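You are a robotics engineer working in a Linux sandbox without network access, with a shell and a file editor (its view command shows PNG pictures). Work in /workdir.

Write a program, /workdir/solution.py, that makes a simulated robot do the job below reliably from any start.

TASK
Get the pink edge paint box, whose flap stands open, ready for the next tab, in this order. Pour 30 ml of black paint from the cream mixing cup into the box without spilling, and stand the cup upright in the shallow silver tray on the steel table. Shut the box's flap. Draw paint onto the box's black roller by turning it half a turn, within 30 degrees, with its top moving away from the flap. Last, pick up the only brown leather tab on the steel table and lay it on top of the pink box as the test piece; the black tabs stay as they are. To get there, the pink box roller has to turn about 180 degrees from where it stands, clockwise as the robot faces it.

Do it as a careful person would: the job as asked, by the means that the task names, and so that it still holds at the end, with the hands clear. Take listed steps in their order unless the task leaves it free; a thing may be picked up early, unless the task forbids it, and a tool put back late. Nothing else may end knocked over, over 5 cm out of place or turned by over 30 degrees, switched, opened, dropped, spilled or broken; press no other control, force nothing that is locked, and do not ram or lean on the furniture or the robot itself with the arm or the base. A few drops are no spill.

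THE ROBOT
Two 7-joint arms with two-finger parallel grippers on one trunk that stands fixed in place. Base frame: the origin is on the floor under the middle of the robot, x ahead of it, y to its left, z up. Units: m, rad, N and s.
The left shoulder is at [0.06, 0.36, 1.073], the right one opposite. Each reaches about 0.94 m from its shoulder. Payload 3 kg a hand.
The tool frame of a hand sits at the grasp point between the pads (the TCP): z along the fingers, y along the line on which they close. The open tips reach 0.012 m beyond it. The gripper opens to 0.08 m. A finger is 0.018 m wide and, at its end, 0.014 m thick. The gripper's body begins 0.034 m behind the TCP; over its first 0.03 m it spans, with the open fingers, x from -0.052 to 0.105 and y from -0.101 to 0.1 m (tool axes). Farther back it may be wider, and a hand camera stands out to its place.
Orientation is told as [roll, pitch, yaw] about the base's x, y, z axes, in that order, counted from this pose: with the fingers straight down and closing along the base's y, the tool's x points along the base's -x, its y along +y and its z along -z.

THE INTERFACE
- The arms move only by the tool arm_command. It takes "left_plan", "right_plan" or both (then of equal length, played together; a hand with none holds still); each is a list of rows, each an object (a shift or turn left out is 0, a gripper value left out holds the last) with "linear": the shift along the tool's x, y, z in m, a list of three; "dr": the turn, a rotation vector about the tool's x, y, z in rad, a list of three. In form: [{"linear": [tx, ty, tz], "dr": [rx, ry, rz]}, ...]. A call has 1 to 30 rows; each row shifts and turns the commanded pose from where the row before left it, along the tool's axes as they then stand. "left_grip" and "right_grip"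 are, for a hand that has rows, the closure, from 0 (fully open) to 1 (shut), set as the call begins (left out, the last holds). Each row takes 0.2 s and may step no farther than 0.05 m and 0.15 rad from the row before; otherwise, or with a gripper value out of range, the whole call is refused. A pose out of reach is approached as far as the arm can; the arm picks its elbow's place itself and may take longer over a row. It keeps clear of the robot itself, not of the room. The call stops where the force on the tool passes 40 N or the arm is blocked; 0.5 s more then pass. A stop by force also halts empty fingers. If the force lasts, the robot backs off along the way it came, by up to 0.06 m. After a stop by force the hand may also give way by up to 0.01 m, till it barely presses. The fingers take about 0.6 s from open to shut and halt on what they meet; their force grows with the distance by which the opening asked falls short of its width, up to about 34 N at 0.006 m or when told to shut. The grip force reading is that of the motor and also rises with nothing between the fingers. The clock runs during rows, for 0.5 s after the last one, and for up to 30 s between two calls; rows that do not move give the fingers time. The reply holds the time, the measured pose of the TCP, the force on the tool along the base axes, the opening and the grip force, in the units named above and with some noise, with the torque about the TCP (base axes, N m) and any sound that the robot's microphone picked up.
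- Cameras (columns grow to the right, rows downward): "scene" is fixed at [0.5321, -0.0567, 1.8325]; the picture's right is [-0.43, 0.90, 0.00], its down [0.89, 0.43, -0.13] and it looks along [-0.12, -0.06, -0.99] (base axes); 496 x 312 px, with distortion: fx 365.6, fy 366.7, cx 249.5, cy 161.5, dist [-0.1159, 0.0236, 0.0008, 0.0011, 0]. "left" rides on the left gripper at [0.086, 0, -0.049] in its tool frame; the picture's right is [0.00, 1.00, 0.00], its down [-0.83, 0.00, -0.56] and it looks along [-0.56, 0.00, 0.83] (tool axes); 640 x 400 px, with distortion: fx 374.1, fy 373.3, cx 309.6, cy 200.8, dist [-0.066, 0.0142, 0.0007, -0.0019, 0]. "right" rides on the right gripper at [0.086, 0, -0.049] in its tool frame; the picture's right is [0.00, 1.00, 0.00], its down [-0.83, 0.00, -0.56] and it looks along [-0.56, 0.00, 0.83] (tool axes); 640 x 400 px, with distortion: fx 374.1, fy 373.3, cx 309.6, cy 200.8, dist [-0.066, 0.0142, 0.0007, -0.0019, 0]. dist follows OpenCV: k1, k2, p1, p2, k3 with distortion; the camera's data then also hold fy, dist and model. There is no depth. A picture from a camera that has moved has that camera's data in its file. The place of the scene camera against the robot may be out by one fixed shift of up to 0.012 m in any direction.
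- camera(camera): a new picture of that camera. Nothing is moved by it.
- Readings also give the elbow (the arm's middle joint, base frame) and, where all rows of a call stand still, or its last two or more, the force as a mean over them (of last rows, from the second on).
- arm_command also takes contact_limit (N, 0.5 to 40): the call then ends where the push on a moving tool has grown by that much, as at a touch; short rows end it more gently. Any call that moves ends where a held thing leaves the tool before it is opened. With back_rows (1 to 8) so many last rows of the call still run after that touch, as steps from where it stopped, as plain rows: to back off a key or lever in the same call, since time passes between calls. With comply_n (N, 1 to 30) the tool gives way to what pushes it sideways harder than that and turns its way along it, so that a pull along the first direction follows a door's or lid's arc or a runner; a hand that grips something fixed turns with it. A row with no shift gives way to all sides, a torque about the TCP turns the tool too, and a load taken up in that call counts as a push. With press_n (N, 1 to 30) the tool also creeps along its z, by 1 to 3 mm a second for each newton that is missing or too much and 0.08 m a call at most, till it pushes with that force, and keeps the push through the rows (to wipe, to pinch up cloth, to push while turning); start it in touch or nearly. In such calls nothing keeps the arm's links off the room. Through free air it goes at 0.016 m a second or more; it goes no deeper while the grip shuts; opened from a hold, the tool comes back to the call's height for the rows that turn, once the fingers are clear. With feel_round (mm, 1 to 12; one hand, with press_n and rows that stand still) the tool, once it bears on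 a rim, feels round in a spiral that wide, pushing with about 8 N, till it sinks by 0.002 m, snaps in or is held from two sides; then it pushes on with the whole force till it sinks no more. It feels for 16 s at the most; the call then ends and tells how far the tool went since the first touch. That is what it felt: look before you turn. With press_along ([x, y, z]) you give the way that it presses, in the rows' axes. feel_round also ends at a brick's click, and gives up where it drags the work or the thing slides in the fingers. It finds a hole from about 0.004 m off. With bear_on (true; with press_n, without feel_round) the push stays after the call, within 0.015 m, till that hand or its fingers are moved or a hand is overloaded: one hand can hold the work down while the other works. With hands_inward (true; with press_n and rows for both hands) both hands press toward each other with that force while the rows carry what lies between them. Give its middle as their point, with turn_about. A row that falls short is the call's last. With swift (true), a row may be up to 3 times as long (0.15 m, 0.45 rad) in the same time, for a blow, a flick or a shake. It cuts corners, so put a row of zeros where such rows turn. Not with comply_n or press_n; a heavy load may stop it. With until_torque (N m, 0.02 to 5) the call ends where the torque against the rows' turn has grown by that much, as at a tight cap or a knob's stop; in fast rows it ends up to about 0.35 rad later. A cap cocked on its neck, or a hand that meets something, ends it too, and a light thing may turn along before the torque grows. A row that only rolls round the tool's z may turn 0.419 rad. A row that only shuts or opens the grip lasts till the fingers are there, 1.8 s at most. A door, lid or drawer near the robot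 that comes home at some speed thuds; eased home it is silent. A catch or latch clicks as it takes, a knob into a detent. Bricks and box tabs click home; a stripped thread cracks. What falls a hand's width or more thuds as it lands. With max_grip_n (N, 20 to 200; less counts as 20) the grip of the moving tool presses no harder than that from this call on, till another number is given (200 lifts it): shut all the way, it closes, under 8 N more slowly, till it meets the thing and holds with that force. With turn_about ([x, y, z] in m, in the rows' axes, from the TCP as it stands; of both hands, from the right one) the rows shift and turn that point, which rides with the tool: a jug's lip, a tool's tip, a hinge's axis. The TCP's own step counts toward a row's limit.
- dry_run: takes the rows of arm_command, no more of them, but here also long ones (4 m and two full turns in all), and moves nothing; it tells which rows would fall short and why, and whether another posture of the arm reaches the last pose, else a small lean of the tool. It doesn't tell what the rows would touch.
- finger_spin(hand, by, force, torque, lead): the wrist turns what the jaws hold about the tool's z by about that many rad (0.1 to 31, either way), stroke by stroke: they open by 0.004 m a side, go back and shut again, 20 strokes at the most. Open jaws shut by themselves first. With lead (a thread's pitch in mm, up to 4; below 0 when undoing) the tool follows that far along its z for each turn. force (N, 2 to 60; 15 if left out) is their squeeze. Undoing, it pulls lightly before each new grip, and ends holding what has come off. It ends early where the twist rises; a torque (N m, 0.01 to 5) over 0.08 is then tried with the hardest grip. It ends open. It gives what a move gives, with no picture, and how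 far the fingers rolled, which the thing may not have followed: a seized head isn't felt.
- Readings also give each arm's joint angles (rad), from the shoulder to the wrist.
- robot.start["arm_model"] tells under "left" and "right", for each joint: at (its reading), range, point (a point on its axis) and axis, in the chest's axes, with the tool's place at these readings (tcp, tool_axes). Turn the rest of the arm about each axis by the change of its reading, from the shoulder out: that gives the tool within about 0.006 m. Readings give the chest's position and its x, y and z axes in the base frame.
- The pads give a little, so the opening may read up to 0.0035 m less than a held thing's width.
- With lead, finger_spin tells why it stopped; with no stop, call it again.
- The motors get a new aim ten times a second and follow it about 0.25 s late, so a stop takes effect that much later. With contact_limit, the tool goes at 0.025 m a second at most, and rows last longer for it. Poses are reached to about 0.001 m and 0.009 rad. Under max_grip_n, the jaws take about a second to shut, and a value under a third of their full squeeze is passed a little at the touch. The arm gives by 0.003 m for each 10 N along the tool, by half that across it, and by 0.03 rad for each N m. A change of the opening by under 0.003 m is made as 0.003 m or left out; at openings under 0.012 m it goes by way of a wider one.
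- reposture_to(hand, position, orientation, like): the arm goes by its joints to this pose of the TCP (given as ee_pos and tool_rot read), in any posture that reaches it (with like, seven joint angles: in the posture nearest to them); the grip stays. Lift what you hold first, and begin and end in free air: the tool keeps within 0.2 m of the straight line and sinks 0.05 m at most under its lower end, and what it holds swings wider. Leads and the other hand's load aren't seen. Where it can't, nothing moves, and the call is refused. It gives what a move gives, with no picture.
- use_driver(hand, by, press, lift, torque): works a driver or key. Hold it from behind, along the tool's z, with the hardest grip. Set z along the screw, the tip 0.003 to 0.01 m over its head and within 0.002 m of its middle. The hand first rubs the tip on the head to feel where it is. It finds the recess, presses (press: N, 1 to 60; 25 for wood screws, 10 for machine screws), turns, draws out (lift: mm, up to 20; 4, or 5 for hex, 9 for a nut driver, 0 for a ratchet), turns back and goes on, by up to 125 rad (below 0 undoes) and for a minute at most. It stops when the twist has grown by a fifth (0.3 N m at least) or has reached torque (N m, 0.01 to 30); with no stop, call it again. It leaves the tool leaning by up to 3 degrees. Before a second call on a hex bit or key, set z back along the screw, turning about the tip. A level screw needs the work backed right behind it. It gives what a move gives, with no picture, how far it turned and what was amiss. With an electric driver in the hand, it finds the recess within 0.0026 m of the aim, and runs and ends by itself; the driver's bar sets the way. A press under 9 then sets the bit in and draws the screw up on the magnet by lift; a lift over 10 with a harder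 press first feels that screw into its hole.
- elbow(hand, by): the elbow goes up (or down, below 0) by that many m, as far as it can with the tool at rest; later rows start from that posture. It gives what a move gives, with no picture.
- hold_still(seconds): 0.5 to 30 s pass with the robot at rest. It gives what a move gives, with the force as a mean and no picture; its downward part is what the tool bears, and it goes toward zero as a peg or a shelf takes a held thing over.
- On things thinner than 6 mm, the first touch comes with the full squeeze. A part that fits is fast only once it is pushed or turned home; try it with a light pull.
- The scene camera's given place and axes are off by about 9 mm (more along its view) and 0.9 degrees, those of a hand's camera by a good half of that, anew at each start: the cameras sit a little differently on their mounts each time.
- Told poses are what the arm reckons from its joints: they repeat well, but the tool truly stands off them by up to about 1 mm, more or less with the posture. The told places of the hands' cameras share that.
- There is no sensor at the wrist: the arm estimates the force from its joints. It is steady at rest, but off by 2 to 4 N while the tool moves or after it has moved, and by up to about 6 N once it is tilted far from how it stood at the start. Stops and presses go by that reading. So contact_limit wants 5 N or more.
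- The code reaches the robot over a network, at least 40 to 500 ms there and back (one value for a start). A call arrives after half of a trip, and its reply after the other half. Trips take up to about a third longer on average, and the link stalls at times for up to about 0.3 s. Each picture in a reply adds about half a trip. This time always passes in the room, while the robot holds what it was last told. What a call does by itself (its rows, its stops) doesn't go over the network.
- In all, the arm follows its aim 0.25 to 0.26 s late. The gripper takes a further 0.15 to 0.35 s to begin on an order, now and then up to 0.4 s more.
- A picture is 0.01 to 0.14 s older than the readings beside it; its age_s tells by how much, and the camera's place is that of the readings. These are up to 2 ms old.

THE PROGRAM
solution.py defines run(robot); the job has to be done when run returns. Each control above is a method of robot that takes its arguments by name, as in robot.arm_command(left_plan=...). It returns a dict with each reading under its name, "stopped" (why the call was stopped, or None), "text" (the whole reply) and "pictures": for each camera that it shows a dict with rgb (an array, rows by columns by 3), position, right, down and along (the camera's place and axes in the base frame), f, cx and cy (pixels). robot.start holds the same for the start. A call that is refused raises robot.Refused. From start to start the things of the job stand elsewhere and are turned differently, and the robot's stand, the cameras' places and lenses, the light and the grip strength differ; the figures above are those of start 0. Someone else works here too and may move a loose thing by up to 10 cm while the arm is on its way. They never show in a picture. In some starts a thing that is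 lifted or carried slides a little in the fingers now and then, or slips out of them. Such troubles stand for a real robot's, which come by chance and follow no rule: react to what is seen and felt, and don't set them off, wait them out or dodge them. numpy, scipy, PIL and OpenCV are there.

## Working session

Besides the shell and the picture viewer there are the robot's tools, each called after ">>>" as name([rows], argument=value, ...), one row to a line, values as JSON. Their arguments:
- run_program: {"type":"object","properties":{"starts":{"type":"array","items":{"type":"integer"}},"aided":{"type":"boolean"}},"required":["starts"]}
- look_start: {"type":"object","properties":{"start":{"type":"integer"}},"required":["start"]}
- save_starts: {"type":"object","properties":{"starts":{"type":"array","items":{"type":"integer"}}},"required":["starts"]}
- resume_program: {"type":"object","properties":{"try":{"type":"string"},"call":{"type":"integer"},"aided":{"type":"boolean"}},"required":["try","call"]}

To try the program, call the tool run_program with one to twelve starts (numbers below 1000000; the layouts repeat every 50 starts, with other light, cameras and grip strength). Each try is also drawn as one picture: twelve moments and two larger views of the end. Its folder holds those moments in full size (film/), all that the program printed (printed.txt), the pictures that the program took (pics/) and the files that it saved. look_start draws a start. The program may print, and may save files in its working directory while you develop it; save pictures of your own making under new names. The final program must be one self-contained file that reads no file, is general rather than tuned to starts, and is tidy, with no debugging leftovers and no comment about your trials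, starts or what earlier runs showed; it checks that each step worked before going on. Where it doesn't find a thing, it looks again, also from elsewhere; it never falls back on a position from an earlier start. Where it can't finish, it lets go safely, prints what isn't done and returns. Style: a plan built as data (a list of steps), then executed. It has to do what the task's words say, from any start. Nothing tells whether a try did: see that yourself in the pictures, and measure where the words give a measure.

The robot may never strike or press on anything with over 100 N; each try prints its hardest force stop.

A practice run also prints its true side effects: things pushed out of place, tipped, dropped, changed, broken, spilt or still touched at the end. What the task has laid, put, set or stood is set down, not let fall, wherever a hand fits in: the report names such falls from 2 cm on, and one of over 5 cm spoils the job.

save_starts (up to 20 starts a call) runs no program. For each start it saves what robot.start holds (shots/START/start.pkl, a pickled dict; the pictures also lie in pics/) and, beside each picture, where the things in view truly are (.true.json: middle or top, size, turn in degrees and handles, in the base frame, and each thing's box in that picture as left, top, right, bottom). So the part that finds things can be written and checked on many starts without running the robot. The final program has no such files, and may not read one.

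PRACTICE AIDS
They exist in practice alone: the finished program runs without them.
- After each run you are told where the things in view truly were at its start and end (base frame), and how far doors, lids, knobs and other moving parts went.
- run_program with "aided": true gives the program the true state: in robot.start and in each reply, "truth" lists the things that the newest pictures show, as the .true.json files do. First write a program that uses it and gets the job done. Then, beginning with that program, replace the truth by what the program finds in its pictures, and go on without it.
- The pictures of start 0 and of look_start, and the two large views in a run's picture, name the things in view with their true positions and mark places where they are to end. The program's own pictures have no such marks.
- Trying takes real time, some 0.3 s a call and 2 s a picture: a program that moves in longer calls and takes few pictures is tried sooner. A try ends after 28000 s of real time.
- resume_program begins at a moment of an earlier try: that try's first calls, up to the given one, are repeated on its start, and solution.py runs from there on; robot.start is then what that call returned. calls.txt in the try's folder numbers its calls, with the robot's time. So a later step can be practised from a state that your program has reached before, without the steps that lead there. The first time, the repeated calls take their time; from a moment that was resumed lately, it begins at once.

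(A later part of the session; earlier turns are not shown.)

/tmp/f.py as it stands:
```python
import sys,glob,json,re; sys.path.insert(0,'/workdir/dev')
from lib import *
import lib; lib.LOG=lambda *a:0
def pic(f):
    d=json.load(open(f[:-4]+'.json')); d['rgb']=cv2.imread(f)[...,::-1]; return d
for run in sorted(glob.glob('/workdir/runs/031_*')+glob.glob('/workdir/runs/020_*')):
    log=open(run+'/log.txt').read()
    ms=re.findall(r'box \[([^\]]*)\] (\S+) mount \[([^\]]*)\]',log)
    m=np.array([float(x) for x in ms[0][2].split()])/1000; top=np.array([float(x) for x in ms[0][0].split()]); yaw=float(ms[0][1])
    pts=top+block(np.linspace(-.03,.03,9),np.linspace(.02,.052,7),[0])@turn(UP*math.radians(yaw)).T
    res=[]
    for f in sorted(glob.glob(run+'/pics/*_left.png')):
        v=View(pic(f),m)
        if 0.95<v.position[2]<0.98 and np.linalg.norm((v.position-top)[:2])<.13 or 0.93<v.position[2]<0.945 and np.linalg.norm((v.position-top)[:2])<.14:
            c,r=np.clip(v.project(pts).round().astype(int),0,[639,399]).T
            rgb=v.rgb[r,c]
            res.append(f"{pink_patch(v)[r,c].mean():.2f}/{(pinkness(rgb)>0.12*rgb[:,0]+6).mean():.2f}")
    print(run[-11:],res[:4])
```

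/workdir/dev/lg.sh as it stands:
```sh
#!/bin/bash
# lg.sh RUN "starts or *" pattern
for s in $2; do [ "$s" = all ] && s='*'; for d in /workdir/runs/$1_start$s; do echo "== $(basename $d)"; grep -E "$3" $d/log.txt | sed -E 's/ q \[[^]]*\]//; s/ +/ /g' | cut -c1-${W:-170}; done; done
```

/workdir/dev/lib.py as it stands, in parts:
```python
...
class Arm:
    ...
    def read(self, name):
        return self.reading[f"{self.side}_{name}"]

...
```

```bash
cd /workdir && W=150 bash dev/lg.sh 062 "424" "pinch|free|passed its|  tab |tabs|carried|laying|laid" | head -70; W=150 bash dev/lg.sh 062 "426" "pinch|free|passed its|  tab |STEP lay" | head -75
```

```text
== 062_start424
 tabs [(0.24, [0.4132, 0.1265], -145), (0.18, [0.4131, 0.1264], -144), (0.1, [0.413, 0.1263], -143)]
 tabs [(0.42, [0.4165, 0.1291], -143), (0.39, [0.4165, 0.1291], -142), (0.37, [0.4166, 0.1291], -143), (0.34, [0.4165, 0.1291], -143)]
 tab [0.4165 0.1291 0.752 ] -143 
 pinch tips 0.7506 aside 0.0 lying 1.5 ends [1.9 7.2] opening 0.0297 
 pinch tips 0.7506 aside 0.001 lying 0.8 ends [3.6 8.9] opening 0.0297 
 pinch aside -0.001 MISSED opening 0.0246 
 tabs []
 tabs []
 tabs []
 tabs []
 tabs []
 tabs []
 tabs []
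 tabs []
 tabs []
 tabs []
 tabs []
 tabs []
 tabs []
 tabs []
 tabs []
 tabs []
 tabs []
 tabs []
 tabs []
 tabs []
 tabs []
 tabs []
 tabs []
 tabs []
 tabs []
 tabs []
 tabs []
 tabs [(0.11, [0.5283, -0.1058], 98)]
 tabs [(0.19, [0.5353, -0.2027], 75)]
 tabs []
 tabs []
 tabs []
 tabs []
 tabs []
 tabs []
== 062_start426
STEP lay the brown tab on the box
 tab [0.448 0.2969 0.752 ] 89 
 pinch tips 0.7506 aside 0.0 lying -0.1 ends [2.4 3. ] opening 0.0301 
 pinch tips 0.7506 aside 0.001 lying 0.3 ends [2.1 3.6] opening 0.0301 
 pinch tips 0.7506 aside -0.001 lying 1.1 ends [4.3 8.6] opening 0.0298 
 pinch tips 0.7506 aside 0.0 lying 1.0 ends [0.7 3.2] opening 0.0301 
 tab [0.4489 0.2975 0.752 ] 89 
l t=283.7 [0.4531 0.2973 0.758 ] az 179 ln 0.0 err [-0.1 0.1 4.5] 0.3 F [0.4, 0.7, -1.7] op 0.0422 MISS stopped in row 8 (left hand): the force on the
 pinch tips 0.7506 aside 0.0 lying -0.2 ends [0.1 0.4] opening 0.0301 
 pinch tips 0.7506 aside 0.001 lying 0.8 ends [1.8 9.2] opening 0.0295 
 pinch tips 0.7506 aside -0.001 lying 0.4 ends [2. 4.7] opening 0.0301 
 pinch tips 0.7506 aside 0.0 lying 0.8 ends [2.4 8. ] opening 0.0298 
 tab [0.4502 0.2983 0.752 ] 89 
 pinch tips 0.7505 aside 0.0 lying 0.0 ends [-0.2 0.1] opening 0.0301 
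 pinch tips 0.7505 aside 0.001 lying 0.2 ends [2. 9.4] opening 0.0295 
 pinch tips 0.7505 aside -0.001 lying 1.3 ends [1.5 2.8] opening 0.0301 
 pinch tips 0.7505 aside 0.0 lying 1.5 ends [1.5 2.7] opening 0.0301 
 tab [0.4515 0.2988 0.752 ] 88 
 pinch tips 0.7504 aside 0.0 lying -0.0 ends [2.3 2.7] opening 0.0301 
 pinch tips 0.7504 aside 0.001 lying 0.4 ends [1.6 2.8] opening 0.0301 
 pinch aside -0.001 MISSED opening 0.0251 
 tab [0.4507 0.2769 0.752 ] 88 
 free blocked 178 twist 0.0 at 0.7565
 free blocked 178 twist 0.0 at 0.7565
 free? [0.4473 0.2772 0.7657] 
 tab [0.452 0.2865 0.7657] 116 
 pinch aside 0.0 MISSED opening 0.0251 
 tab [0.4526 0.2855 0.7657] 116 
 pinch aside 0.0 MISSED opening 0.0251 
 tab [0.4528 0.2852 0.7657] 117 
 pinch aside 0.0 MISSED opening 0.0251 
 tab [0.4529 0.2854 0.7657] 117 
 pinch aside 0.0 MISSED opening 0.0251 
 tab [0.4528 0.285 0.7657] 116 
 pinch aside 0.0 MISSED opening 0.0251 
STEP lay the brown tab on the box
 tab [0.4529 0.2852 0.7657] 117 
 pinch aside 0.0 MISSED opening 0.0251 
 tab [0.4529 0.2851 0.7657] 117 
 pinch aside 0.0 MISSED opening 0.0251 
 tab [0.4529 0.2853 0.7657] 117 
 pinch aside 0.0 MISSED opening 0.0251 
 tab [0.4526 0.2853 0.7657] 117 
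 pinch aside 0.0 MISSED opening 0.0251 
 tab [0.4529 0.2851 0.7657] 116 
 pinch aside 0.0 MISSED opening 0.0251 
 tab [0.4527 0.2853 0.7657] 116 
 pinch aside 0.0 MISSED opening 0.0251 
 tab [0.4528 0.2851 0.7657] 117 
 pinch aside 0.0 MISSED opening 0.0251 
 tab [0.4527 0.2853 0.7657] 117 
 pinch aside 0.0 MISSED opening 0.0251 
 tab [0.4527 0.2855 0.7657] 117 
 pinch aside 0.0 MISSED opening 0.0251 
STEP lay the brown tab on the box
 tab [0.4527 0.2852 0.7657] 117 
 pinch aside 0.0 MISSED opening 0.0251 
 tab [0.4527 0.2853 0.7657] 117 
 pinch aside 0.0 MISSED opening 0.0251 
 tab [0.4527 0.2852 0.7657] 117 
 pinch aside 0.0 MISSED opening 0.0251 
 tab [0.4527 0.2853 0.7657] 117 
 pinch aside 0.0 MISSED opening 0.0251 
 tab [0.4528 0.2852 0.7657] 117 
 pinch aside 0.0 MISSED opening 0.0251 
 tab [0.4529 0.285 0.7657] 117 
 pinch aside 0.0 MISSED opening 0.0251 
 tab [0.4526 0.2853 0.7657] 117 
 pinch aside 0.0 MISSED opening 0.0251 
 tab [0.4526 0.2853 0.7657] 117 
 pinch aside 0.0 MISSED opening 0.0251 
 tab [0.4529 0.2852 0.7657] 116 
 pinch aside 0.0 MISSED opening 0.0251 
STEP lay the brown tab on the box
```

```bash
cd /workdir && python - <<'E'
import glob,re,numpy as np
for r in ('038','041','043','048','055','058','060','061','062'):
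    out=[]
    for f in sorted(glob.glob(f'runs/{r}_*/log.txt')):
        T=open(f).read(); n=T.count('  pinch ')
        out.append(f"{f.split('start')[1][:-8]}:{n}"+('m%d'%T.count('MISSED') if 'MISSED' in T else ''))
    print(r,' '.join(out))
E
ls runs/062_start426/pics | grep left.png | tr '\n' ' ' | cut -c1-600
```

```text
038 50:3 51:1 52:1 54:2 59:7 65:4 67:1 69:1 70:2 71:2 72:5 73:3
041 21:3 4:1 75:7m1 76:7 77:1 78:2 79:15 80:4 81:2 83:1 85:1 86:1
043 76:1 85:4m1 87:2 88:25 91:1 92:3 93:4m1 94:4 95:10 96:1 97:3 98:1
048 
055 200:4m1 201:1 203:4m1 206:3 210:1 213:10 214:2 216:1 218:0 222:6 229:2m1 239:1
058 218:3m1 268:1 318:7 368:5
060 418:1 468:5 518:1 568:3
061 402:4 404:1 405:3 407:10 408:7 411:4 412:1 415:13m1 468:5 568:1
062 417:1 419:11m1 420:6 421:3 423:7 424:3m1 425:3 426:56m42 427:22m2 428:2 430:9m1 431:12m1
000_left.png 004_left.png 007_left.png 009_left.png 012_left.png 044_left.png 058_left.png 071_left.png 098_left.png 103_left.png 105_left.png 130_left.png 132_left.png 135_left.png 140_left.png 144_left.png 148_left.png 151_left.png 156_left.png 159_left.png 163_left.png 167_left.png 173_left.png 179_left.png 182_left.png 186_left.png 190_left.png 194_left.png 197_left.png 202_left.png 205_left.png 211_left.png 217_left.png 220_left.png 224_left.png 228_left.png 232_left.png 235_left.png 239_left.png 243_left.png 249_left.png 255_left.png 258_left.png 262_left.png 265_left.png 269_left.png 27
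```

```bash
cd /workdir && python - <<'E'
import glob,re,numpy as np,collections
S=collections.defaultdict(list)
for r in ('041','043','055','058','060','061','062'):
    for f in sorted(glob.glob(f'runs/{r}_*/log.txt')):
        k=0;high=False
        for l in open(f):
            if l.startswith('  tab '): k=0; high='0.752 ' not in l
            if l.startswith('  pinch') and not high:
                m=re.search(r'ends \[([^\]]*)\]',l)
                S[k].append(np.array(m[1].split(),float) if m else None); k+=1
for k,v in S.items():
    E=np.array([e for e in v if e is not None])
    print(k,len(v),'missed',sum(e is None for e in v),'good',((E[:,0]>2.4)&(np.ptp(E,axis=1)<3)).sum(),'low pct',np.percentile(E[:,0],[10,25,50,75,90]).round(1),'slant pct',np.percentile(np.ptp(E,axis=1),[10,25,50,75,90]).round(1))
E
for f in x_wide x_why x_top x_hold3 x_hold4; do echo "#### $f"; cat dev/$f.py; done; cat dev/t_seat.py
```

```text
0 114 missed 3 good 26 low pct [0.5 1.  1.7 2.7 4. ] slant pct [0.3 0.6 1.9 3.9 5.5]
1 84 missed 3 good 17 low pct [0.6 1.1 1.9 2.7 3.6] slant pct [0.4 1.2 3.5 5.  7.1]
2 66 missed 7 good 13 low pct [1.2 1.5 2.1 3.1 4.4] slant pct [0.9 2.  4.1 5.7 7.8]
3 44 missed 2 good 4 low pct [0.3 1.  1.6 2.4 3. ] slant pct [0.3 0.6 3.1 5.  6.8]
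#### x_wide
def tt(arm):
    t = [t for t in arm.reading['truth'] if t['name'] == 'leather tab']
    p, ax = arm.measured()
    return min(t, key=lambda t: np.linalg.norm(np.array(t['centre']) - p + TIP * UP))

VARIANTS = [0, 25, -45, 60]
def pinches(job):
    arm = job.left
    res = {v: [] for v in VARIANTS}
    for k in range(3):
        for v in VARIANTS:
            sight_tab(job)
            tab = job.tab
            easy = bearing(tab.middle - SHOULDER["left"]) + 135
            az = easy + wrap(tab.yaw + v - easy, 180)
            wide = .016 + .016 * abs(math.sin(math.radians(v))) + .011
            arm.reach((tab.middle + (TIP + 0.05) * UP, az, 0.0), opening=wide)
            arm.go((np.r_[arm.aim[:2], TABLE + TIP + .005], az, 0.0), speed=.06)
            arm.lower_to_touch(TABLE + TIP - 0.004, speed=0.004)
            z = arm.aim[2]
            arm.go(arm.raised(.0001))
            arm.wait(1.6, opening=0.0, max_grip_n=20)
            arm.go(arm.raised(0.011), speed=0.03)
            p = arm.pose
            arm.go((p[0] + [0, .03, .01], az + 60, 0), p, speed=.08)
            arm.look()
            t = tt(arm); tilt = min(t['tilt'], 180 - t['tilt'])
            h = 1000 * (t['centre'][2] - arm.measured()[0][2] + TIP)
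            res[v].append(f"op{1000 * arm.read('opening'):.1f}:h{h:.1f}/{tilt}/{wrap(t['yaw'] - az, 180):.0f}")
            arm.lower_to_touch(z + 0.0007)
            arm.wait(0.6, opening=wide)
            arm.go(arm.raised(0.011), speed=0.03)
    for v in VARIANTS: LOG('V', v, ' '.join(res[v]))

PLAN = [PLAN[0], ("pinches", pinches, 1)]
#### x_why

def run(robot):
    arm, left = Arm(robot, "right"), Arm(robot, "left")
    arm.azimuth = 285.0
    for place, az in (([0.33, 0.72, 1.15], 200.0), ([0.6, 0.55, 1.25], 180.0), ([0.62, 0.36, 1.28], 180.0)):
        left.roam((np.array(place), az, 0.0))
        out = []
        for y in (0.25, 0.332, 0.4):
            for x in (0.2, 0.215, 0.23, 0.245, 0.26, 0.275):
                behind = np.array([x, y, 0.762])
                poses = [(behind + d, 360.0, 0.0) for d in ([0.15, -0.12, 0.15], [0.1, 0, 0.025], [0, 0, 0.025], [0, 0, 0])]
                text = robot.dry_run(right_plan=arm.rows(poses, 0.4, 60))["text"]
                if "every row" in text:
                    out.append((y, x))
                    break
            else:
                out.append((y, text[:120]))
        print(place, np.round(left.read("joint angles"), 2), out)
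#### x_top
def probe(job):
    arm = job.left
    for v in (0.035, 0.028, 0.022, 0.016, 0.005, -0.002):
        arm.reach(fingertips(job, arm, v, 0.01, 90.0), opening=0.03, speed=.08)
        met = arm.lower_to_touch(BOX_TOP + TIP - 0.012, speed=0.004)
        LOG("V", v, met and round(1000 * (met - TIP - BOX_TOP), 1))
        arm.go(arm.raised(.01))
    arm.wait(1, opening=.05)
PLAN = [PLAN[0], PLAN[1], ("watch", lambda job: watch_box(job, job.right), 1), PLAN[5], ("probe", probe, 1), PLAN[7]]
TAB_V = 0.018
#### x_hold3
def truth_in_hand(job):
    arm = job.left
    things = [t for t in arm.pic.get("truth") or [] if t["name"] == "leather tab"]
    tip = arm.measured()[0] - TIP * UP
    if not things:
        return "none"
    t = min(things, key=lambda t: np.linalg.norm(np.array(t["centre"]) - tip))
    rel = hand_axes(arm.azimuth, 0.0).T @ (np.array(t["centre"]) - tip) * [1000, 1000, -1000]
    return f"{rel[0]:.0f},{rel[2]:.0f} t{t.get('tilt')}"

def look(self):
    self.pic = self.robot.camera(camera=self.side)
    return View(self.pic["pictures"][self.side], self.mount)
Arm.look = look

def hold_test(job):
    arm = job.left
    for k in range(20):
        if k % 4 == 0 or not kept:
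            straddle_tab(job)
            place, azimuth, lean = arm.raised(0.0001)
            job.tab_ahead = (job.tab.middle - place) @ heading(azimuth)
        arm.go((place + (0.0, 0.001, -0.001, 0.0)[k % 4] * heading(azimuth + 90), azimuth, lean))
        lying = tab_ends(job)
        arm.wait(1.0, opening=TAB_PINCH, max_grip_n=200)
        kept = holds_tab(job)
        line = f"  hold {1000 * lying.mean():.1f} "
        if kept:
            line += f"{np.sort(1000 * (tab_ends(job) - lying.mean())).round(1)} {truth_in_hand(job)}"
            if k % 4 == 1:
                arm.go(arm.raised(0.011), speed=0.03)
                line += f" lifted {np.sort(1000 * (tab_ends(job) - lying.mean())).round(1)}"
                arm.lower_to_touch(place[2] + 0.0007)
        LOG(line)
        arm.wait(0.6, opening=TAB_OPEN)

PLAN = [PLAN[0], ("hold", hold_test, 3)]
#### x_hold4

def hold_test(job):
    arm, kept = job.left, False
    for k in range(40):
        variant = 'ABCD'[(k + k // 4) % 4]
        if k % 8 == 0 or not kept:
            straddle_tab(job)
            place, azimuth, lean = arm.raised(0.0001)
            job.tab_ahead = (job.tab.middle - place) @ heading(azimuth)
            lying = np.clip(tab_ends(job).mean(), -0.001, 0.0015)
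        arm.go((place + (0.0, 0.001, -0.001, 0.0)[k % 4] * heading(azimuth + 90) + (0.0004 if variant == 'D' else 0) * UP, azimuth, lean))
        stops = []
        if variant in 'BD':
            stops.append(arm.go(*[arm.pose] * 3, opening=0.0335, max_grip_n=200))
        if variant == 'C':
            stops.append(arm.go(*[arm.pose] * 7, opening=0.0, max_grip_n=30))
        else:
            stops.append(arm.go(*[arm.pose] * 5, opening=TAB_PINCH, max_grip_n=200))
        arm.go(arm.raised(0.011), speed=0.03)
        kept = holds_tab(job)
        line = f"  hold {variant} stop {int(any(stops))} q5 {arm.read('joint angles')[4]:.1f} "
        if kept:
            ends = np.sort(1000 * (tab_ends(job) - lying))
            line += f"ends {ends[0]:.1f} {ends[1]:.1f} {arm.read('opening')}"
            arm.lower_to_touch(place[2] + 0.0007)
        else:
            line += f"missed {arm.read('opening')}"
        LOG(line)
        arm.wait(0.6, opening=TAB_OPEN, max_grip_n=200)

PLAN = [PLAN[0], ("hold", hold_test, 1)]
import sys,glob,json,re; sys.path.insert(0,'dev')
from lib import *
import lib; lib.LOG=lambda *a:0
def pic(f):
    d=json.load(open(f[:-4]+'.json')); d['rgb']=cv2.imread(f)[...,::-1]; return d
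heights, sides = np.arange(-0.005, 0.011, 0.0001), np.linspace(0.003, 0.007, 12)
def edge(view,s):
    R=view.told[1]
    camaxes=np.array([[0,1,0],[-.827,0,-.5623],[-.5623,0,.827]]).T
    axes=R@camaxes.T; place=view.told[0]-axes@CAMERA_AT
    warmth = (view.rgb[..., 0] - view.rgb[..., 2]) / (view.rgb.sum(-1) + 30)
    spots = block([.012], np.r_[-sides, sides], TIP - heights)
    profiles = map_coordinates(warmth, view.project(place + spots @ axes.T).T[::-1], order=1, mode="nearest")
    steps = gaussian_filter1d(profiles.reshape(2, len(sides), -1).mean(1), s, order=1, mode="nearest")
    halves = heights[steps.argmax(1)]
    return 1000*(halves.mean() + (halves - halves.mean()) * TAB_SIZE[0] / 2 / sides.mean()), place
for run in sys.argv[1:]:
    log=open(f'runs/{run}/log.txt').read()
    m=np.array([float(x) for x in re.search(r'mount \[([^\]]*)\]',log).group(1).split()])/1000
    truths=re.findall(r'pinch .*err \[([^\]]*)\].*tilt (\d+)',log)
    k=0
    for f in sorted(glob.glob(f'runs/{run}/pics/*_left.png')):
        v=View(pic(f),m); e,p=edge(v,13)
        if p[2]<0.766: ly=e; print('   lying',e.round(1),end='')
        elif p[2]<0.776:
            t,tilt=truths[k]; k+=1
            h=-float(t.split()[2]); dl=15.5*math.sin(math.radians(int(tilt)))
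            print(f' true {h-1-dl:.1f} {h-1+dl:.1f} got',np.sort(e-ly).round(1))
```

```bash
cd /workdir && for d in $(ls runs | cut -d_ -f1 | sort -u); do f=$(ls -d runs/${d}_* | head -1); n=$(ls -d runs/${d}_* | wc -l); for x in dev/x_*.py; do if python - "$f/solution.py" "$x" <<'E'
import sys
s=open(sys.argv[1]).read(); x=open(sys.argv[2]).read().strip()
sys.exit(0 if x[-300:] in s else 1)
E
then echo -n "$d($n):$(basename $x) "; fi; done; done 2>/dev/null
```

```text
019(1):x_dry.py 022(3):x_pinch2.py 024(2):x_pinch3.py 030(2):x_drop.py 032(4):x_pinch.py 036(2):x_wide.py 037(3):x_tab.py 039(5):x_pour.py 040(1):x_top.py 042(1):x_drag.py 044(3):x_hold.py 045(2):x_hold2.py 046(3):x_hold3.py 047(6):x_tab.py 051(3):x_push.py 052(2):x_tab.py 053(3):x_tab.py 054(6):x_dip.py 057(1):x_why.py 059(8):x_hold4.py 
```

```bash
cd /workdir && W=260 bash dev/lg.sh "036" all "^V|^ *V " ; for r in 022 024 032; do W=300 bash dev/lg.sh $r all "^V|^ *V "; done; cat dev/x_pinch.py dev/x_hold.py | head -90; W=130 bash dev/lg.sh 044 all "  hold" | head -50
```

```text
== 036_start3
== 036_start34
== 022_start2
V V0 [30.4 x-2 h1 t2] [1.8548184e+08 4.9853168e+07] w-1702320.0-1536788.0 slow+2690736.0+1735456.0 spin+3698944.0+3666224.0 up-4947504.0+1268156.0 x+2873232.0-9217128.0 y+1196768.0+7662600.0 w-1720832.0-3074324.0 slow-1942128.0+1674056.0 spin+863392.0+551060.0 up-2886224.0-370696.0 x+8792848.0+68183
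V V1 [30.4 x-1 h1 t0] [1.815771e+08 5.671426e+07] w+3952656.0-3345776.0 slow+2635744.0-37752.0 spin-1878736.0+2134892.0 up+3850640.0+3334776.0 x-9152176.0-2732716.0 y+13870752.0-3470272.0 w-16773440.0+5180560.0 slow+5129520.0-2626300.0 spin-3948896.0-542756.0 up+7173296.0+315304.0 x+1519920.0+366469
V V2 [30.4 x-1 h2 t2] [1.9288934e+08 5.6315624e+07] w-11025728.0+1530048.0 slow+4961296.0-309884.0 spin+908784.0+2037376.0 up-2573936.0-3560832.0 x+1198320.0-1064928.0 y+3595408.0-5789360.0 w-2866624.0+10839848.0 slow-1814720.0-8717952.0 spin+2723936.0+6316892.0 up+4087152.0+3256576.0 x+2322288.0-61
== 022_start47
V V0 [30.4 x-0 h3 t2] [1.8673826e+08 2.0794126e+08] w+44176.0+10702864.0 slow-2347328.0-5440592.0 spin+3290128.0-3737328.0 up-13176208.0+5788464.0 x+14130944.0-5874096.0 y-9247072.0-3684688.0 w+14715904.0+4414864.0 slow-14987664.0+1170080.0 spin+7823120.0+2813952.0 up-552768.0-5451536.0 x-4948416.0+
V V1 [30.4 x0 h4 t0] [1.8157909e+08 2.0635934e+08] w+922944.0-3832912.0 slow-8728928.0-4880176.0 spin+3899280.0+6833456.0 up+10521952.0+1426928.0 x-6350208.0-2431632.0 y-4734160.0+9383760.0 w+38208.0-5713856.0 slow+6602768.0+5509184.0 spin-10709120.0-344608.0 up+9560000.0+133552.0 x-8187360.0-694888
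V V2 [30.7 x0 h5 t3] [1.7494667e+08 2.1308651e+08] w+2127968.0+2186000.0 slow+4705216.0-8665808.0 spin-1046064.0-11326976.0 up+3986976.0+5174608.0 x-2474368.0+2714800.0 y-3679504.0+2095264.0 w-1526784.0+3076352.0 slow+13610848.0-5545472.0 spin-2612208.0+127760.0 up-56048096.0+12472848.0 x-2326096.0+
== 022_start9
V V0 [30.4 x1 h5 t2] [385.6 388.8] w-0.1+0.0 slow-0.0-0.1 spin-0.1-0.1 up+0.1+0.1 x-0.1-0.1 y+0.0+0.2 w-0.0-0.1 slow-11.9-12.6 spin-0.1-0.2 up+0.2+0.0 x-0.2-0.0 y-9.2-10.2 [30.4 x0 h0 t1]
V V1 [30.4 x-0 h1 t0] [367.9 369.4] w+0.0-0.2 slow-0.2-0.1 spin+0.0+0.1 up+0.2+0.1 x-0.1-0.2 y+0.1-0.1 w-0.1+0.1 slow-0.0-0.1 spin+0.0+0.1 up+0.0-0.0 x+0.0+0.0 y+0.0+0.0 [30.4 x0 h1 t0]
V V2 [30.4 x-0 h0 t1] [368.5 371.2] w+0.0-0.0 slow-0.1+0.0 spin+0.1-0.1 up-0.0+0.2 x-0.1-0.2 y-0.1-0.0 w+0.0-0.0 slow+0.0+0.0 spin-0.0-0.0 up-0.0+0.0 x+0.1+0.1 y-0.0-0.1 [30.4 x-0 h0 t1]
== 024_start29
V (0, 20, 43, 4, 0, 0, 0) 4/7 3/5 3/3 4/7 1/0 1/0 3/0 1/0 3/3 2/0 3/5 3/0
V (0, 200, 43, 4, 0, 0, 0) 3/2 2/2 4/1 4/1 4/1 6/11 2/2 5/9 6/0 5/9 5/9 4/8
V (0, 20, 43, -4, 0, 0, 0) 2/1 2/1 3/1 4/8 4/7 2/1 4/6 5/9 1/0 3/5 4/0 1/0
V (0, 200, 43, -4, 0, 0, 0) 4/6 4/1 4/1 3/2 3/2 5/10 1/0 4/8 5/2 5/9 6/11 4/1
V (0, 20, 43, 7, 0, 0, 0) 1/0 3/4 1/0 3/5 1/0 6/20 1/0 1/0 4/7 4/8 3/5 3/1
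V (0, 20, 43, -7, 0, 0, 0) 3/5 1/0 3/4 1/0 3/4 2/0 1/0 3/5 3/0 3/4 3/4 3/6
V (0, 20, 43, 0, 0, 10, 0) 2/3 1/0 3/1 2/1 1/0 1/0 1/0 3/1 1/0 3/1 3/1 1/0
V (0, 20, 43, 0, 0, 0, 0) 6/4 3/5 2/1 x23:31 3/6 2/1 2/1 3/5 2/3 4/1 3/4 1/0
V (0, 20, 43, 0, 1, 0, 0) 3/0 3/1 4/6 4/6 1/0 3/0 4/6 3/1 1/0 1/0 1/0 5/10
== 024_start47
V (0, 20, 43, 4, 0, 0, 0) 4/1 3/0 4/0 2/0 4/3 x18:0 3/4 5/1 4/1 4/8 3/0 3/0
V (0, 200, 43, 4, 0, 0, 0) 4/5 3/5 4/1 4/5 4/6 3/4 2/2 4/2 3/2 1/0 5/8 4/1
V (0, 20, 43, -4, 0, 0, 0) 3/0 1/0 4/1 1/0 4/1 4/1 4/8 4/1 3/5 4/2 4/1 4/2
V (0, 200, 43, -4, 0, 0, 0) 4/7 5/1 4/1 1/0 4/5 4/8 4/0 4/1 4/1 3/4 4/5 3/4
V (0, 20, 43, 7, 0, 0, 0) 3/1 1/0 3/1 4/1 3/1 3/1 5/1 4/2 4/1 3/1 4/8 3/5
V (0, 20, 43, -7, 0, 0, 0) 4/1 3/0 1/0 3/0 4/8 4/1 3/1 3/3 1/0 5/10 1/0 3/0
V (0, 20, 43, 0, 0, 10, 0) 3/1 1/0 3/4 3/0 x0:0 1/2 3/1 4/8 2/1 6/9 1/0 3/2
V (0, 20, 43, 0, 0, 0, 0) 1/0 1/0 x42:0 3/4 x7:0 3/7 1/0 4/0 2/0 5/9 3/4 2/0
V (0, 20, 43, 0, 1, 0, 0) 5/3 8/3 7/3 7/2 x7:0 7/12 3/0 4/3 2/0 3/1 1/0 5/2
== 032_start14
== 032_start16
== 032_start18
== 032_start6
def pinches(job):
    for k in range(3):
        straddle_tab(job)
        pinch_tab(job, math.inf)

PLAN = [PLAN[0], ("pinches", pinches, 1)]
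def truth_in_hand(job):
    arm = job.left
    things = [t for t in arm.pic.get("truth") or [] if t["name"] == "leather tab"]
    tip = arm.measured()[0] - TIP * UP
    if not things:
        return "none"
    t = min(things, key=lambda t: np.linalg.norm(np.array(t["centre"]) - tip))
    rel = hand_axes(arm.azimuth, 0.0).T @ (np.array(t["centre"]) - tip) * [1000, 1000, -1000]
    return f"{rel[0]:.0f},{rel[2]:.0f} t{t.get('tilt')}"

def look(self):
    self.pic = self.robot.camera(camera=self.side)
    return View(self.pic["pictures"][self.side], self.mount)
Arm.look = look

def hold_test(job):
    arm = job.left
    for k in range(20):
        if k % 4 == 0 or not kept:
            straddle_tab(job)
            place, azimuth, lean = arm.raised(0.0001)
            job.tab_ahead = (job.tab.middle - place) @ heading(azimuth)
        arm.go((place + (0.0, 0.001, -0.001, 0.0)[k % 4] * heading(azimuth + 90), azimuth, lean))
        arm.wait(1.0, opening=TAB_PINCH, max_grip_n=200)
        arm.go(arm.raised(0.011), speed=0.03)
        kept = holds_tab(job)
        line = f"  hold {k} "
        if kept:
            ends = tab_ends(job)
            line += f"{np.sort(1000 * ends).round(1)} {arm.read('opening')} {truth_in_hand(job)}"
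            home, t0 = arm.pose, arm.reading["time"]
            a, b = (home[0] + [0.02, 0.01, 0.008], home[1] - 10, 0.0), (home[0] + [-0.01, 0.01, 0.003], home[1] + 10, 0.0)
            for _ in range(2):
                arm.go(*[a, b] * 3, home, speed=0.06, spin=30)
                if not holds_tab(job):
                    kept = False
                    line += f" | DROP after {arm.reading['time'] - t0:.1f}"
                    break
            if kept:
                ends = tab_ends(job)
                line += f" | {np.sort(1000 * ends).round(1)} {arm.read('opening')} {truth_in_hand(job)} after {arm.reading['time'] - t0:.0f}"
                arm.lower_to_touch(place[2] + 0.0007)
        else:
            line += "missed"
        LOG(line)
        arm.wait(0.6, opening=TAB_OPEN)

PLAN = [PLAN[0], ("hold", hold_test, 3)]
== 044_start26
 hold 0 [3.8 5. ] 0.0304 4,5 t4 | [3.4 4.6] 0.0304 4,6 t4 after 11
 hold 1 [1. 4.1] 0.0302 4,4 t7 | [1.3 4.4] 0.0302 3,3 t7 after 11
 hold 2 [3.7 5.5] 0.0304 5,6 t3 | [4.3 5.5] 0.0304 4,6 t2 after 11
 hold 3 [-0.6 -0.3] 0.0304 4,1 t0 | [-0.5 -0.5] 0.0304 5,-0 t0 after 11
 hold 4 [1.8 2.1] 0.0304 5,3 t2 | [1.6 1.9] 0.0304 4,3 t2 after 11
 hold 5 [1. 6.6] 0.0298 4,5 t11 | [1. 6.6] 0.0298 4,5 t11 after 11
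 hold 6 [4.6 9. ] 0.03 4,8 t7 | [4.7 9.1] 0.03 4,9 t7 after 11
 hold 7 [-0.2 9.5] 0.0298 3,5 t13 | DROP after 5.6
 hold 8 [3.1 3.7] 0.0304 5,4 t0 | [0.9 0.9] 0.0304 4,2 t0 after 11
 hold 9 [1.2 6.5] 0.0298 4,6 t10 | DROP after 8.5
 hold 10 [ 1. 11.3] 0.0292 5,8 t19 | DROP after 8.9
 hold 11 [0.9 2.7] 0.0304 5,3 t175 | [0.9 2.7] 0.0304 4,2 t175 after 11
 hold 12 [-0. 2.7] 0.03 5,3 t174 | [-0. 2.4] 0.03 5,3 t174 after 11
 hold 13 [ 3. 12.7] 0.0292 5,10 t160 | DROP after 3.6
 hold 14 [ 0.8 11.7] 0.029 5,9 t20 | [ 1.2 12.1] 0.029 5,8 t20 after 11
 hold 15 [1.4 5.8] 0.03 4,4 t10 | DROP after 11.7
 hold 16 [4.1 5. ] 0.0304 5,5 t4 | [4.9 5.2] 0.0304 4,6 t2 after 11
 hold 17 [1. 5.7] 0.03 5,5 t10 | [1. 5.7] 0.03 5,5 t10 after 11
 hold 18 [4.7 5.3] 0.0304 4,6 t2 | [4.6 4.9] 0.0304 4,6 t2 after 11
 hold 19 [0.3 7.1] 0.0298 5,5 t13 | [-0. 7.1] 0.0298 5,5 t14 after 11
== 044_start35
 hold 0 [0.7 5.4] 0.0298 3,4 t10 | DROP after 4.4
 hold 1 [2.6 7.3] 0.0298 3,7 t10 | DROP after 5.3
 hold 2 [-0.1 1.7] 0.03 4,2 t4 | [0.1 1.9] 0.03 4,2 t5 after 11
 hold 3 [1.3 2.8] 0.0302 4,4 t2 | [0.5 2. ] 0.0302 5,4 t2 after 11
 hold 4 [1.1 1.7] 0.0302 4,3 t1 | DROP after 1.7
 hold 5 [2.2 9. ] 0.0296 4,7 t14 | [2. 9.4] 0.0296 4,7 t14 after 11
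 hold 6 [-0.2 6. ] 0.0296 4,4 t12 | [-0.6 5.9] 0.0296 4,5 t13 after 11
 hold 7 [1.4 2.3] 0.0302 3,4 t1 | [-0.8 -0.5] 0.0302 4,-0 t1 after 11
 hold 8 [1.7 2.3] 0.0302 3,4 t1 | DROP after 9.5
== 044_start47
 hold 0 [4.2 5.7] 0.0304 3,5 t1 | [1.6 2.2] 0.0304 3,1 t0 after 11
 hold 1 [3.3 4.8] 0.0304 3,4 t5 | [3.2 4.7] 0.0304 3,3 t5 after 11
 hold 2 [ 6.8 12.7] 0.0291 4,11 t20 | DROP after 11.0
 hold 3 [2.2 2.5] 0.0304 4,1 t180 | DROP after 1.5
 hold 4 [1.5 2.4] 0.0304 5,1 t178 | [1.5 2.7] 0.0304 5,2 t177 after 11
 hold 5 [6.6 7.2] 0.0307 4,6 t176 | [6.2 7.1] 0.0307 4,5 t176 after 11
 hold 6 [1.3 6.3] 0.0301 5,3 t170 | [1.3 6.6] 0.0301 4,3 t170 after 11
 hold 7 [5. 9.4] 0.0301 5,7 t172 | DROP after 2.0
 hold 8 [2.9 3.5] 0.0304 5,4 t2 | [1.9 2.2] 0.0304 5,2 t1 after 11
 hold 9 [2.3 8.2] 0.0298 5,5 t12 | DROP after 4.1
 hold 10 [0.7 1. ] 0.0304 4,1 t1 | DROP after 5.5
 hold 11 [1.6 3.1] 0.0304 5,2 t4 | [1.6 3.1] 0.0304 5,3 t4 after 11
 hold 12 [1.5 1.8] 0.0304 4,1 t0 | [0.8 1.1] 0.0304 5,1 t0 after 11
 hold 13 [3. 7.1] 0.0301 4,4 t8 | [3.3 7.1] 0.0301 4,5 t8 after 11
 hold 14 missed
 hold 15 [2.1 3.3] 0.0304 4,2 t176 | [2.1 3.3] 0.0304 4,2 t176 after 11
 hold 16 [2.5 5.2] 0.0301 4,3 t174 | [2.2 4.9] 0.0301 4,3 t174 after 11
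 hold 17 [3.8 7.3] 0.0301 5,5 t174 | DROP after 3.5
```

```bash
cd /workdir && python - <<'E'
from PIL import Image
fs=['runs/062_start426/pics/%s_left.png'%k for k in (135,140,144,148,151,156)]
M=Image.new('RGB',(1280,1200))
for i,f in enumerate(fs): M.paste(Image.open(f),(640*(i%2),400*(i//2)))
M.save('dev/pinch_views.png')
E
```

```text
(no output)
```

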